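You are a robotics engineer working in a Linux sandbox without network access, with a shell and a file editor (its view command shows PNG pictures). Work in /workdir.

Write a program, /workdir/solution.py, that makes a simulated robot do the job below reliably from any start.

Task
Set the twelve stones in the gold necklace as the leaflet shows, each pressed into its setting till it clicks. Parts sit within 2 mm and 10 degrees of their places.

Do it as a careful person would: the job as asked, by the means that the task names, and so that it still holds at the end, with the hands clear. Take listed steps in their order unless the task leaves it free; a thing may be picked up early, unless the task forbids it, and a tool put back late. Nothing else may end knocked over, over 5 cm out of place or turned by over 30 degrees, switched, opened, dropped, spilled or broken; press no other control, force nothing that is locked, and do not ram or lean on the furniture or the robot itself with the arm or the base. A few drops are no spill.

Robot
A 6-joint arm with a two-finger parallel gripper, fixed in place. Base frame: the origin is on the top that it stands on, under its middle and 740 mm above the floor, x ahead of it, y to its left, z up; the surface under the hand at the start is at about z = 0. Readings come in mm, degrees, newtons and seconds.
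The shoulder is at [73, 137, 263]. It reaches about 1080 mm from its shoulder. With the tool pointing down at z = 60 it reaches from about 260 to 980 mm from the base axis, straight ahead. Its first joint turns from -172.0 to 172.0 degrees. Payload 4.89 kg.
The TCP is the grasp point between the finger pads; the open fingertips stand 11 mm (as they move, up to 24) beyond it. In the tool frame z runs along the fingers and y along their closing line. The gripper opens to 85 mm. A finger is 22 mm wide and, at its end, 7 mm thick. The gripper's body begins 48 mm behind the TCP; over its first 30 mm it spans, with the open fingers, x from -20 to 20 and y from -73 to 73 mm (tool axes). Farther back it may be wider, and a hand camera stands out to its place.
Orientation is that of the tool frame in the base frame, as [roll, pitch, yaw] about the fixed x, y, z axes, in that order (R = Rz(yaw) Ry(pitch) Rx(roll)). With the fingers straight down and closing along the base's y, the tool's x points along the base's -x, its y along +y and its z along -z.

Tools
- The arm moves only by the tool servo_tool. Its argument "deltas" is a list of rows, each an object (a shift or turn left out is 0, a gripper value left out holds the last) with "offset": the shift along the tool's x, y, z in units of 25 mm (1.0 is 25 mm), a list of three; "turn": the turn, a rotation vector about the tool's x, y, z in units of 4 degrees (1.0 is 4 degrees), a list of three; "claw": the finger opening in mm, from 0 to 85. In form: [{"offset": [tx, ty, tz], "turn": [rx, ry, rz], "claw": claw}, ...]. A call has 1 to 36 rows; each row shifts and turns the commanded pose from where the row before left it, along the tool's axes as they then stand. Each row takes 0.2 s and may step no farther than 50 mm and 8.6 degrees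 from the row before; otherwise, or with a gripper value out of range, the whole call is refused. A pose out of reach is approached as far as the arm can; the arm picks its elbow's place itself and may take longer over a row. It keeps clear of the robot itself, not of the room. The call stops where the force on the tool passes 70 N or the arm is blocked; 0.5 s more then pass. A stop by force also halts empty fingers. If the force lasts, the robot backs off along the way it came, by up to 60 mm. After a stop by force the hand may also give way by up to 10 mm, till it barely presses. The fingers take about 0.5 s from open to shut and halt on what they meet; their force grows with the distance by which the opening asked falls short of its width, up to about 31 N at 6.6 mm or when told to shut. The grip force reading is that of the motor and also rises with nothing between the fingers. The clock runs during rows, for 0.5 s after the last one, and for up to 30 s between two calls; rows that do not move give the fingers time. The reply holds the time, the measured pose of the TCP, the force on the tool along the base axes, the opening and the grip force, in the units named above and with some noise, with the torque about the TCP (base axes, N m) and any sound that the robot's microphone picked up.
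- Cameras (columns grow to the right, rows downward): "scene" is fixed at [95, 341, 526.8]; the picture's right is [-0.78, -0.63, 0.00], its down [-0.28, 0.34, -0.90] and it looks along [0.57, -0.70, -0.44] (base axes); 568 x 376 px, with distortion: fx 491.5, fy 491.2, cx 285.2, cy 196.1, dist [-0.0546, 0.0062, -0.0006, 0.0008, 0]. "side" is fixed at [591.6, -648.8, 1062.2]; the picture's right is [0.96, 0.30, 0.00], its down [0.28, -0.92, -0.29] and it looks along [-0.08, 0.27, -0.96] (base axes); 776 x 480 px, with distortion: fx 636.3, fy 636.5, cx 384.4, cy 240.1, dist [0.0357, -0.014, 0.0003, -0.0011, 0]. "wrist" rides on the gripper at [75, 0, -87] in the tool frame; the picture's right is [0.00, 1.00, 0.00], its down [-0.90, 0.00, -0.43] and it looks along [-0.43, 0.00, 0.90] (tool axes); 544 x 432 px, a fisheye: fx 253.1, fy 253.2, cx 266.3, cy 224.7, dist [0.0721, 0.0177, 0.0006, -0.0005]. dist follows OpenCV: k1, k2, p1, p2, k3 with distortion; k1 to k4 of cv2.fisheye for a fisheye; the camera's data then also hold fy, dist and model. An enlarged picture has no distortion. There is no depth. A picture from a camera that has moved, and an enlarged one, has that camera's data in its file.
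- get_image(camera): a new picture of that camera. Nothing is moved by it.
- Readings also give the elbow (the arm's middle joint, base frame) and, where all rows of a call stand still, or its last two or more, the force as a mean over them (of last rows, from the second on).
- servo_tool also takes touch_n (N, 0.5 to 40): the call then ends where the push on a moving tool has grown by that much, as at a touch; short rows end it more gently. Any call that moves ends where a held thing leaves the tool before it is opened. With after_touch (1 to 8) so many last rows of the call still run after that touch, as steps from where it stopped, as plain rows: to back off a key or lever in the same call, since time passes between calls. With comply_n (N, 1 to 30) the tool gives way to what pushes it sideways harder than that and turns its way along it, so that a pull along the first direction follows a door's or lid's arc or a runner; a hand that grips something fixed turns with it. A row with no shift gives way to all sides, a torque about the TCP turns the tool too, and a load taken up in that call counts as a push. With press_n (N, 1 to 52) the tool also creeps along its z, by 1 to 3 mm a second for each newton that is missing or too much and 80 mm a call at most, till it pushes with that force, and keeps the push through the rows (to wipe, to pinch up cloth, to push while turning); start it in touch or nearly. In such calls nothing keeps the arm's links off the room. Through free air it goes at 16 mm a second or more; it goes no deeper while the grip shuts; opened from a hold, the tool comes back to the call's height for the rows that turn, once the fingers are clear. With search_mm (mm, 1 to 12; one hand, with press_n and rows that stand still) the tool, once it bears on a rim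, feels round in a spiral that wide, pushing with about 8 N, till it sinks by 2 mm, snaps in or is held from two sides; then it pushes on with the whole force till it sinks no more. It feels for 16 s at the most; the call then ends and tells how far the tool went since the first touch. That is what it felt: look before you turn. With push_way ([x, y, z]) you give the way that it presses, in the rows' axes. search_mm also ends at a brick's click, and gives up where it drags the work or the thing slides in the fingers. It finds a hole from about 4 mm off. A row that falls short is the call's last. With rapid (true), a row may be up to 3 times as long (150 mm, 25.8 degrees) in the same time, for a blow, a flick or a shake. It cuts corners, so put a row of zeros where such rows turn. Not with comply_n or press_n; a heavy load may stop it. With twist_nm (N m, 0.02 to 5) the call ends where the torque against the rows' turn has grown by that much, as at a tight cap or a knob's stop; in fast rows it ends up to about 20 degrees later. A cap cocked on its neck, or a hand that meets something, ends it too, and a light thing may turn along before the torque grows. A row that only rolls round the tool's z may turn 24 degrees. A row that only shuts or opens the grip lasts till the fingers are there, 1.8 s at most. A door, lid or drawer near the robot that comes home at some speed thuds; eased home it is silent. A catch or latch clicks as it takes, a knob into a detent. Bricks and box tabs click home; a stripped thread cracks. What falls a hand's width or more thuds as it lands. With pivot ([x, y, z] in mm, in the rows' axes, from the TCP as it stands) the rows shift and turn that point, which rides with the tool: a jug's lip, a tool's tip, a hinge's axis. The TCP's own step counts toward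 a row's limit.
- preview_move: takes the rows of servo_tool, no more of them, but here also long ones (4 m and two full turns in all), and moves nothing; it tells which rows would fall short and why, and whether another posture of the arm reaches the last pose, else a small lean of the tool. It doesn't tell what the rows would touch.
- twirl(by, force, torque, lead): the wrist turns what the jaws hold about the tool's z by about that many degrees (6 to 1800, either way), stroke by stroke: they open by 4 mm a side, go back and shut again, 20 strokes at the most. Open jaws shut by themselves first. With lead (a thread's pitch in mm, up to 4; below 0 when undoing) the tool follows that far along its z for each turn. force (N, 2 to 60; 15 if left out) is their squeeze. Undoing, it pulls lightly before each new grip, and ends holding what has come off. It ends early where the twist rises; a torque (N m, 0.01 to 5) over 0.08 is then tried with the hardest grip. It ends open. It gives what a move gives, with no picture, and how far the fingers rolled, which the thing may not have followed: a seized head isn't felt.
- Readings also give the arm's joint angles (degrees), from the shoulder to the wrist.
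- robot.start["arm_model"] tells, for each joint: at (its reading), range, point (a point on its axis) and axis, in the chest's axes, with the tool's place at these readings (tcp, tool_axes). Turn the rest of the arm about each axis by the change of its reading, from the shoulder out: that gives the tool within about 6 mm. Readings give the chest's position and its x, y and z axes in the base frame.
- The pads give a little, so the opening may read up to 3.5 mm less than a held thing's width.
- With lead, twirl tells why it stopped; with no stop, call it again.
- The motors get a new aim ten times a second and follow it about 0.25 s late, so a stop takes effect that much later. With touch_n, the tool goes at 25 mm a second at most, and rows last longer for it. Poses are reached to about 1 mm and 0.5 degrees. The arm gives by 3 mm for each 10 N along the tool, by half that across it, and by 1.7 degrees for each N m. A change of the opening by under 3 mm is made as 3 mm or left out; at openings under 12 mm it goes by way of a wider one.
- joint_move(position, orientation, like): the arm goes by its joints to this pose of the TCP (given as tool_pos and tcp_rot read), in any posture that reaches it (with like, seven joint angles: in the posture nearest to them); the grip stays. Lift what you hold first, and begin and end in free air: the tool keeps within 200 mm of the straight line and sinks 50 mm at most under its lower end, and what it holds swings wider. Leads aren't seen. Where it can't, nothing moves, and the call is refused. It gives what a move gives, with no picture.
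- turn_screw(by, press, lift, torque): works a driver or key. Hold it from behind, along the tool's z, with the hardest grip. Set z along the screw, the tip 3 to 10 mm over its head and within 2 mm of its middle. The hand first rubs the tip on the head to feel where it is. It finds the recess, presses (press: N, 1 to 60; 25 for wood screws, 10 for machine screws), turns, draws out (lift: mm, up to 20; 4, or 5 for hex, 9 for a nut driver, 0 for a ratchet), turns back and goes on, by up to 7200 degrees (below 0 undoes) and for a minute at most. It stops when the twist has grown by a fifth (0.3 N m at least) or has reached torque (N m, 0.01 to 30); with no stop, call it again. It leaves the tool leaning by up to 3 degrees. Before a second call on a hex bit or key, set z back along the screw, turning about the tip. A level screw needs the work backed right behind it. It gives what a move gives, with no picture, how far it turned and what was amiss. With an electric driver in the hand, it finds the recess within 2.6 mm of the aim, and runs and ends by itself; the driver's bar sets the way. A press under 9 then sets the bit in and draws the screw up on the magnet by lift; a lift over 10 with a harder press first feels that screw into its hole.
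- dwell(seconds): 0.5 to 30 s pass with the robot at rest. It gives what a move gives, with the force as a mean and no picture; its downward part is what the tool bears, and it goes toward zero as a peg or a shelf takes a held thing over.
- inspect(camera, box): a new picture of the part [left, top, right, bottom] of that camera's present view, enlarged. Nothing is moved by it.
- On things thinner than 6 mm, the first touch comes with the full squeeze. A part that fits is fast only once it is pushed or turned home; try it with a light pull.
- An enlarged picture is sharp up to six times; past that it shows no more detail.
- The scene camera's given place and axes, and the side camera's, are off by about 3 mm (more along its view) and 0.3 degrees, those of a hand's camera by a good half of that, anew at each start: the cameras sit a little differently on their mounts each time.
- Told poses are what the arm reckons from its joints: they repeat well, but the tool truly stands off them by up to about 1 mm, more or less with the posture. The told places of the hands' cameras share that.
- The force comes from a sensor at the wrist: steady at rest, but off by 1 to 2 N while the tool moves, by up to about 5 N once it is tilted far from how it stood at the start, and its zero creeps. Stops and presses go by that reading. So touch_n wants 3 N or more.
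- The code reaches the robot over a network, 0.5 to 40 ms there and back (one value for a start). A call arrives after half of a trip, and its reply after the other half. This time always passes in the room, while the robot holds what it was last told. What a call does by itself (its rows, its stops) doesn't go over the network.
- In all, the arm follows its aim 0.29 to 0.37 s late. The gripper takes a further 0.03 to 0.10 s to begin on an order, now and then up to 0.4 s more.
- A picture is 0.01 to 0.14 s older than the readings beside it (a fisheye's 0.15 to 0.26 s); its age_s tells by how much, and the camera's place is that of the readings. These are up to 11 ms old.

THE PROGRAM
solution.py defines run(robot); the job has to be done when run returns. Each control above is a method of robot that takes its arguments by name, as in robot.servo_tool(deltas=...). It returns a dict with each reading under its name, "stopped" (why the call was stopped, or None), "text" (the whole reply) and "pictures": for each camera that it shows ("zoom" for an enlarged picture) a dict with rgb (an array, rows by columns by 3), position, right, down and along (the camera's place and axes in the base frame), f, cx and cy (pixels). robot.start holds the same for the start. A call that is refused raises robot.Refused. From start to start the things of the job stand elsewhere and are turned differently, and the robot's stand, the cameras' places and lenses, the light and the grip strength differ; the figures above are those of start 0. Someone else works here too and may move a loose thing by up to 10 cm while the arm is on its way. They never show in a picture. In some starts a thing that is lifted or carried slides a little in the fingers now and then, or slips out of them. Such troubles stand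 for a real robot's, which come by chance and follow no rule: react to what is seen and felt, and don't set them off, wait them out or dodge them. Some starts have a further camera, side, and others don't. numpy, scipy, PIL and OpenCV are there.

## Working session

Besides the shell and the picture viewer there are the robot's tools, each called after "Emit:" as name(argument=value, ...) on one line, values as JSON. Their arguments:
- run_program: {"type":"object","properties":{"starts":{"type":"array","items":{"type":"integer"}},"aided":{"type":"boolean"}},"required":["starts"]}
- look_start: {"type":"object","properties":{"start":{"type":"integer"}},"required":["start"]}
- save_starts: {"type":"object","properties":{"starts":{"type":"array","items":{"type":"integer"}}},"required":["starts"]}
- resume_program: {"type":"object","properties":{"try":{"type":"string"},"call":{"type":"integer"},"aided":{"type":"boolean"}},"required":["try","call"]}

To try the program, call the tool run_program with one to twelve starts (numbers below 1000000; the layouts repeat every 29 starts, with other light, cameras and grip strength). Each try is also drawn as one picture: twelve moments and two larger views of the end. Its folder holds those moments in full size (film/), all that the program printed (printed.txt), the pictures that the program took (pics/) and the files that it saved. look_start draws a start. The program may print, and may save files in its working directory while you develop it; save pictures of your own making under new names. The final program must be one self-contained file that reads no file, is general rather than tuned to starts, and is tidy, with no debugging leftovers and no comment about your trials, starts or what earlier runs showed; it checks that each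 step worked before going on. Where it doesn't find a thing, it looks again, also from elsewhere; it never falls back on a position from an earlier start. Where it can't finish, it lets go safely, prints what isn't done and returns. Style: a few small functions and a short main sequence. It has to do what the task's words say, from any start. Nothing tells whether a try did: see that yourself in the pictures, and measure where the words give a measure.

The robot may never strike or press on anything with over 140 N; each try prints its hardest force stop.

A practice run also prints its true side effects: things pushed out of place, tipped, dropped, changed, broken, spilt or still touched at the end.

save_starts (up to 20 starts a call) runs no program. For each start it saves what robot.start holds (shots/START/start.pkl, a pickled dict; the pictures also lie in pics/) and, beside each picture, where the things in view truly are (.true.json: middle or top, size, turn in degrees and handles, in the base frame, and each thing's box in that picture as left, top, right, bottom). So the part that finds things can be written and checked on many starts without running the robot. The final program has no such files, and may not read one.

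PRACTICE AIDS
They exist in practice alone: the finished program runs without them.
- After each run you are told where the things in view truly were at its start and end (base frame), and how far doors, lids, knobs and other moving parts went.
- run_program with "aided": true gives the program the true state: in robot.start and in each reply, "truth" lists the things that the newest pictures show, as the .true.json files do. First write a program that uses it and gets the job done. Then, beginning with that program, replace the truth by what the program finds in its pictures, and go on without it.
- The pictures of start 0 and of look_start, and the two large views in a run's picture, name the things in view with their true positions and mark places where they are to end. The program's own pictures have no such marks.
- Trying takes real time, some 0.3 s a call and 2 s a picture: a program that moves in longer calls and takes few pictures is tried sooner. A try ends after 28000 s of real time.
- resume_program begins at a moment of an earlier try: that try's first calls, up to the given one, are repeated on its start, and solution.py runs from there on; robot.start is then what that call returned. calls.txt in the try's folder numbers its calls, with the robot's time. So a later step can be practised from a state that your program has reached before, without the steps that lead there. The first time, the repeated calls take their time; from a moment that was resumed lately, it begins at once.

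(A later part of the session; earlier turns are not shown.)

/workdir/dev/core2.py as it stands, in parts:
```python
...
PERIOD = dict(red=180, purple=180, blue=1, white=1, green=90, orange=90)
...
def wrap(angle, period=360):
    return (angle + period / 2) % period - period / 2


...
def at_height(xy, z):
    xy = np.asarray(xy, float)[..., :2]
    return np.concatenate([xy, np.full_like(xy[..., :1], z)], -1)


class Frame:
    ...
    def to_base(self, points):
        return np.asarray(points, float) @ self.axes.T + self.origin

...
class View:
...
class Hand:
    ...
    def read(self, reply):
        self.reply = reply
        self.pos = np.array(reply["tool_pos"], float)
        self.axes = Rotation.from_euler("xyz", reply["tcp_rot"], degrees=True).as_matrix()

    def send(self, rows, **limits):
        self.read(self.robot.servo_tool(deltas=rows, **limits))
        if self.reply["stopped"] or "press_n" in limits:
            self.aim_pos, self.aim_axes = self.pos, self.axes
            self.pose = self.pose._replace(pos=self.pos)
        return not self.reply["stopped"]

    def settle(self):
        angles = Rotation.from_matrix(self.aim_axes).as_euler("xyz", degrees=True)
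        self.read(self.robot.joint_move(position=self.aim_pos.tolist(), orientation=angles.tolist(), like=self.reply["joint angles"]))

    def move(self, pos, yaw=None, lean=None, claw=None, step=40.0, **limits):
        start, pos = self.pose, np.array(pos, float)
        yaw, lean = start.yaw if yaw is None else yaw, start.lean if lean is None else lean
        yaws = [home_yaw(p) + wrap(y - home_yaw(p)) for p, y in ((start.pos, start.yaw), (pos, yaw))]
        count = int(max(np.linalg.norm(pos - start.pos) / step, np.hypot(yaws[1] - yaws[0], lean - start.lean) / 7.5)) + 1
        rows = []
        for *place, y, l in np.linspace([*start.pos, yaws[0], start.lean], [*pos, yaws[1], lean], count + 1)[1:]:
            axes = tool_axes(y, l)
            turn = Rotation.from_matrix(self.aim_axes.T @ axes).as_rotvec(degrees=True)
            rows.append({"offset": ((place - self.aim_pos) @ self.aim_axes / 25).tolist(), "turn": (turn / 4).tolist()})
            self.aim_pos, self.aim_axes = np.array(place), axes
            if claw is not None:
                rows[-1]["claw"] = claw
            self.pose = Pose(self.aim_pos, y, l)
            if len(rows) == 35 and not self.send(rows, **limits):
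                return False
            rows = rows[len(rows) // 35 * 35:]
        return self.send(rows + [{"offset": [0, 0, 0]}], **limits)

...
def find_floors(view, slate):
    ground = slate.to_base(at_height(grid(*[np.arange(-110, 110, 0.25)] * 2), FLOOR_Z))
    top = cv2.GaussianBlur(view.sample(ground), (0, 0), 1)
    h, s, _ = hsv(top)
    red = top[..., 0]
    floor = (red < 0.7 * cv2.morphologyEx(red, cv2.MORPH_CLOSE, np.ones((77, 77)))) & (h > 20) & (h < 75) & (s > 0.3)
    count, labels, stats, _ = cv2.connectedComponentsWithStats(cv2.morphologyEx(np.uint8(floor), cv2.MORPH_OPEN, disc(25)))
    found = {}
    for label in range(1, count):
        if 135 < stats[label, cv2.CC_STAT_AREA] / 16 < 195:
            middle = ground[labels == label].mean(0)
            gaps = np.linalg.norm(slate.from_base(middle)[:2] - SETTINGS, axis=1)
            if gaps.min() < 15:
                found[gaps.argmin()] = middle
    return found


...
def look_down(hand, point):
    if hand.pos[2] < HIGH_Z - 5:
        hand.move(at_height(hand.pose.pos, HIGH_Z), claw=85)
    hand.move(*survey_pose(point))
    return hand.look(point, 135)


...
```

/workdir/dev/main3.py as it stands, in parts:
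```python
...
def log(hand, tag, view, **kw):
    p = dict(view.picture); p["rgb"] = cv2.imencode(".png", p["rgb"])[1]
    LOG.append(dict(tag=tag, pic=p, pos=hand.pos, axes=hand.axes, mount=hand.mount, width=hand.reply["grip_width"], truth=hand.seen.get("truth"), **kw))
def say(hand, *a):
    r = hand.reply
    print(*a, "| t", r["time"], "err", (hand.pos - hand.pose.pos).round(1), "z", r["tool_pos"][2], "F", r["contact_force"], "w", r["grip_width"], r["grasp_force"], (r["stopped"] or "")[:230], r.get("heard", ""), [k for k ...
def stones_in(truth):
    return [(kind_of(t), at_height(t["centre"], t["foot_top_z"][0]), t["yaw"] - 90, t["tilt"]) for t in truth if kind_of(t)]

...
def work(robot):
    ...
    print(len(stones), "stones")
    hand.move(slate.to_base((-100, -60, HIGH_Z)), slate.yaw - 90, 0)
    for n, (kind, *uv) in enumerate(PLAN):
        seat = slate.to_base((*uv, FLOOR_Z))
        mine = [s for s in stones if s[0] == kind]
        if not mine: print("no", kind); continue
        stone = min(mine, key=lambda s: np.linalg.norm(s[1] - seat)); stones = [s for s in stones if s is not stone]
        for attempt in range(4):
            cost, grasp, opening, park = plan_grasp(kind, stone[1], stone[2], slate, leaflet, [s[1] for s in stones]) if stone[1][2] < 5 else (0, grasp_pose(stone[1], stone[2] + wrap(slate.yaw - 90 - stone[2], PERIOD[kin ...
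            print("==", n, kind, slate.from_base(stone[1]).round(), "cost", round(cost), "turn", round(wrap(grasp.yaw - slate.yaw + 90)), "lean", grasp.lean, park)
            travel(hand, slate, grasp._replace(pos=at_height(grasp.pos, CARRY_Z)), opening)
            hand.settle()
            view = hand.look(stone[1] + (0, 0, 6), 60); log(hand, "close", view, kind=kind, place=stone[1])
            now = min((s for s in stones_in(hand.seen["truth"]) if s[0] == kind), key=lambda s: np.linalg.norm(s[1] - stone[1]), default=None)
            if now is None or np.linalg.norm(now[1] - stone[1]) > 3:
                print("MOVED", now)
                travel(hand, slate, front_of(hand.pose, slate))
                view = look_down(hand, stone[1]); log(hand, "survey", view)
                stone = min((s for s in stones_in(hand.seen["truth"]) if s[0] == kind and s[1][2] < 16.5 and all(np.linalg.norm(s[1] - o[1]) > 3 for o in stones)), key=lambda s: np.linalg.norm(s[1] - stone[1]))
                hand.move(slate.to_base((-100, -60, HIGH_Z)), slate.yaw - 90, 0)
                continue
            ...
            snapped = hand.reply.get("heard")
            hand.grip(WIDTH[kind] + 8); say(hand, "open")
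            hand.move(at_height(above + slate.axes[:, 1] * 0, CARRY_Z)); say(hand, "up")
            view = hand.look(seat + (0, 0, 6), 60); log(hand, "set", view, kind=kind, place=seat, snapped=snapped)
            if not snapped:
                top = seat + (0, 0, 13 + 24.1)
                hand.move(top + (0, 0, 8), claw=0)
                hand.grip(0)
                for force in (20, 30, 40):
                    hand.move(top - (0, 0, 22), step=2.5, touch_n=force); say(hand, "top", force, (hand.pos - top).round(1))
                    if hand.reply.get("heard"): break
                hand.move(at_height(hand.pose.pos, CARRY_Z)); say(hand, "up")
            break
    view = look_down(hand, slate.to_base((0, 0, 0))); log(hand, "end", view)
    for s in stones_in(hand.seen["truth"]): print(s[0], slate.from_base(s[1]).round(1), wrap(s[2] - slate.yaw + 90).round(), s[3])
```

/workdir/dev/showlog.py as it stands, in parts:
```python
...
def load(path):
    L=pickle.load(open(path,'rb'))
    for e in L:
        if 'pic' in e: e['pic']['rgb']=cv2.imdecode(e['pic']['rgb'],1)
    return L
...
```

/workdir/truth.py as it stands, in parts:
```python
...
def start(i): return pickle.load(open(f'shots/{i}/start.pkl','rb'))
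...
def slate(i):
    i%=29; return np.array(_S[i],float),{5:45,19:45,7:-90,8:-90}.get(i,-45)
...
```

View /workdir/tmp/m.png

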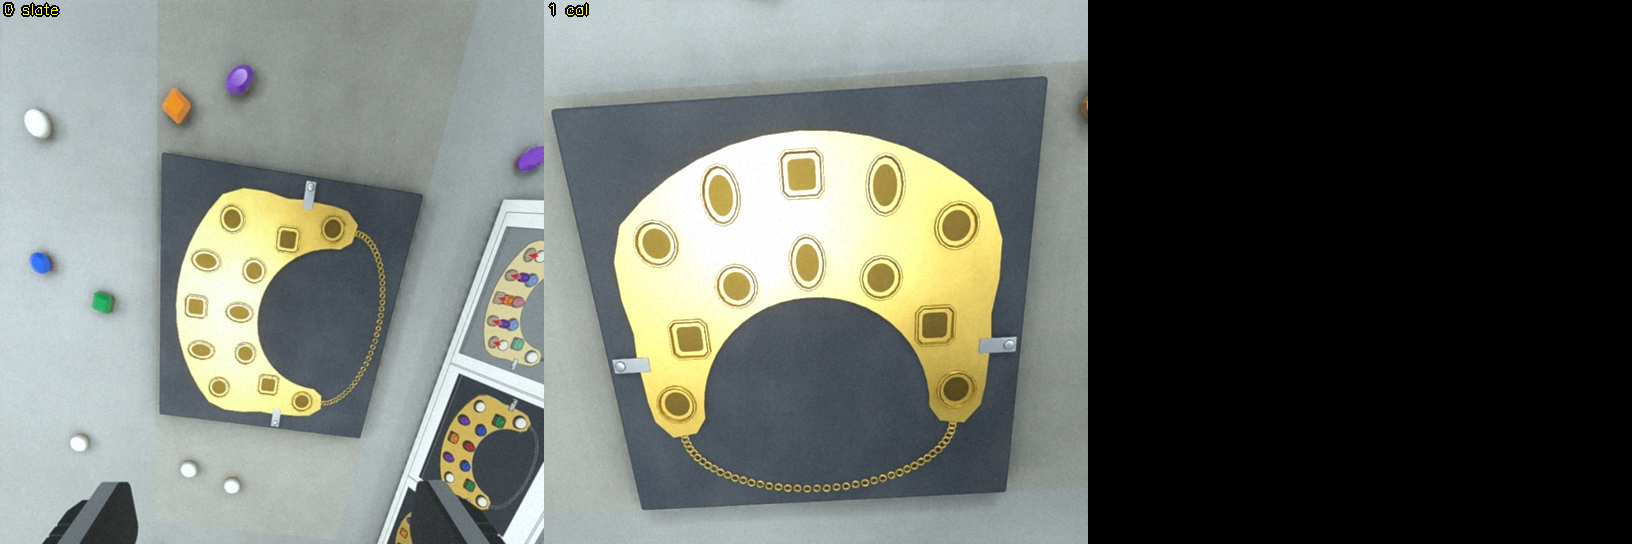

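```bash
cd /workdir; df -h . | tail -1; du -sh runs; python3 - <<'EOF'
s=open('dev/core2.py').read()
s=s.replace('''    red = top[..., 0]
    floor = (red < 0.7 * cv2.morphologyEx(red, cv2.MORPH_CLOSE, np.ones((77, 77))))''','''    light = top.mean(-1)
    floor = (light < 0.72 * cv2.morphologyEx(light, cv2.MORPH_CLOSE, np.ones((77, 77))))''')
a=s.index("    def send(self, rows"); b=s.index("    def move(self, pos")
s=s[:a]+'''    def send(self, rows, **limits):
        self.read(self.robot.servo_tool(deltas=rows, **limits))
        if "row's line" in (self.reply["stopped"] or ""):
            self.aim_pos = at_height(self.aim_pos, self.pos[2])
        elif self.reply["stopped"] or "press_n" in limits:
            self.aim_pos, self.aim_axes = self.pos, self.axes
        self.pose = self.pose._replace(pos=self.aim_pos)
        return not self.reply["stopped"]

'''+s[b:]
open('dev/core2.py','w').write(s)
s=open('dev/main3.py').read()
s=s.replace("            hand.settle()\n","")
s=s.replace("stone[2] + wrap(slate.yaw - 90 - stone[2], PERIOD[kind]) - wrap(0)","slate.yaw - 90 - wrap(slate.yaw - 90 - stone[2], PERIOD[kind])")
s=s.replace('''                for force in (20, 30, 40):
                    hand.move(top - (0, 0, 22), step=2.5, touch_n=force); say(hand, "top", force, (hand.pos - top).round(1))
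                    if hand.reply.get("heard"): break
''','''                for depth in (8, 11, 14, 17, 19):
                    hand.move(top - (0, 0, depth), step=3); say(hand, "top", depth, (hand.pos - top).round(1))
                    if hand.reply.get("heard"): break
''')
s=s.replace('''    view = look_down(hand, slate.to_base((0, 0, 0))); log(hand, "end"''','''    view = look_down(hand, slate.to_base((0, 0, 0))); log(hand, "end"''')
s=s.replace('''    for s in stones_in(hand.seen["truth"]): print(s[0]''','''    print("\\n" * 1500)
    for s in []: print(s[0]''')
open('dev/main3.py','w').write(s)
EOF
cat dev/core2.py dev/main3.py > solution.py
cat > dev/t_floor.py <<'EOF'
import sys,glob; sys.path[:0]=['/workdir','/workdir/dev']
from core2 import *; from showlog import load; import truth,re
for f in sorted(glob.glob('runs/0*/log.pkl')):
    L=load(f); n=int(re.search(r'start(\d+)',f)[1]); xy,yaw=truth.slate(n); S=Frame(*xy,yaw)
    print(f,[len(find_floors(View(e['pic']),S)) for e in L if e['tag'] in('cal','slate')],[int(e['n'] in find_floors(View(e['pic'],e['mount']),S)) for e in L if e['tag']=='held'])
EOF
python3 dev/t_floor.py
```

```text
/dev/vda        252G  1.9G   80G   3% /
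337M	runsTraceback (most recent call last):
  File "/workdir/dev/t_floor.py", line 4, in <module>
    L=load(f); n=int(re.search(r'start(\d+)',f)[1]); xy,yaw=truth.slate(n); S=Frame(*xy,yaw)
  File "/workdir/dev/showlog.py", line 7, in load
    if 'pic' in e: e['pic']['rgb']=cv2.imdecode(e['pic']['rgb'],1)
       ^^^^^^^^^^
ValueError: The truth value of an array with more than one element is ambiguous. Use a.any() or a.all()
```

```bash
cd /workdir; ls runs/*/log.pkl; sed -i "s#runs/0\*/log.pkl#runs/0*/log.pkl#; s#for f in sorted(glob.glob('runs/0\*/log.pkl')):#for f in [f for f in sorted(glob.glob('runs/0*/log.pkl')) if f>'runs/008']:#" dev/t_floor.py; python3 dev/t_floor.py
```

```text
runs/004_start3/log.pkl
runs/005_start3/log.pkl
runs/006_start3/log.pkl
runs/007_start22/log.pkl
runs/008_start3/log.pkl
runs/009_start1/log.pkl
runs/010_start14/log.pkl
runs/010_start15/log.pkl
runs/010_start28/log.pkl
runs/010_start4/log.pkl
runs/010_start5/log.pkl
runs/010_start7/log.pkl
runs/008_start3/log.pkl [12, 12, 12, 12] [1, 1, 1, 1, 1, 1, 1, 1, 1, 1, 1, 1]
runs/009_start1/log.pkl [12, 12, 12, 12] [1, 1, 1, 0, 0, 1, 1, 0, 1, 1, 1, 1]
runs/010_start14/log.pkl [12, 12, 12, 12] [1, 1, 1, 1, 1, 1, 1, 1, 1, 1, 1, 1]
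runs/010_start15/log.pkl [12, 12, 12, 12] [1, 1, 1, 1, 1, 1, 1, 1, 1, 1, 1, 1]
runs/010_start28/log.pkl [12, 12] []
runs/010_start4/log.pkl [12, 12, 12, 12] [1, 1, 1, 1, 1, 1, 1, 1, 1, 1, 1, 1]
runs/010_start5/log.pkl [12, 12, 12, 12] [1]
runs/010_start7/log.pkl [12, 12, 12, 12] [1, 1, 1, 1, 1, 1, 1, 1, 1, 1, 1, 1]
```

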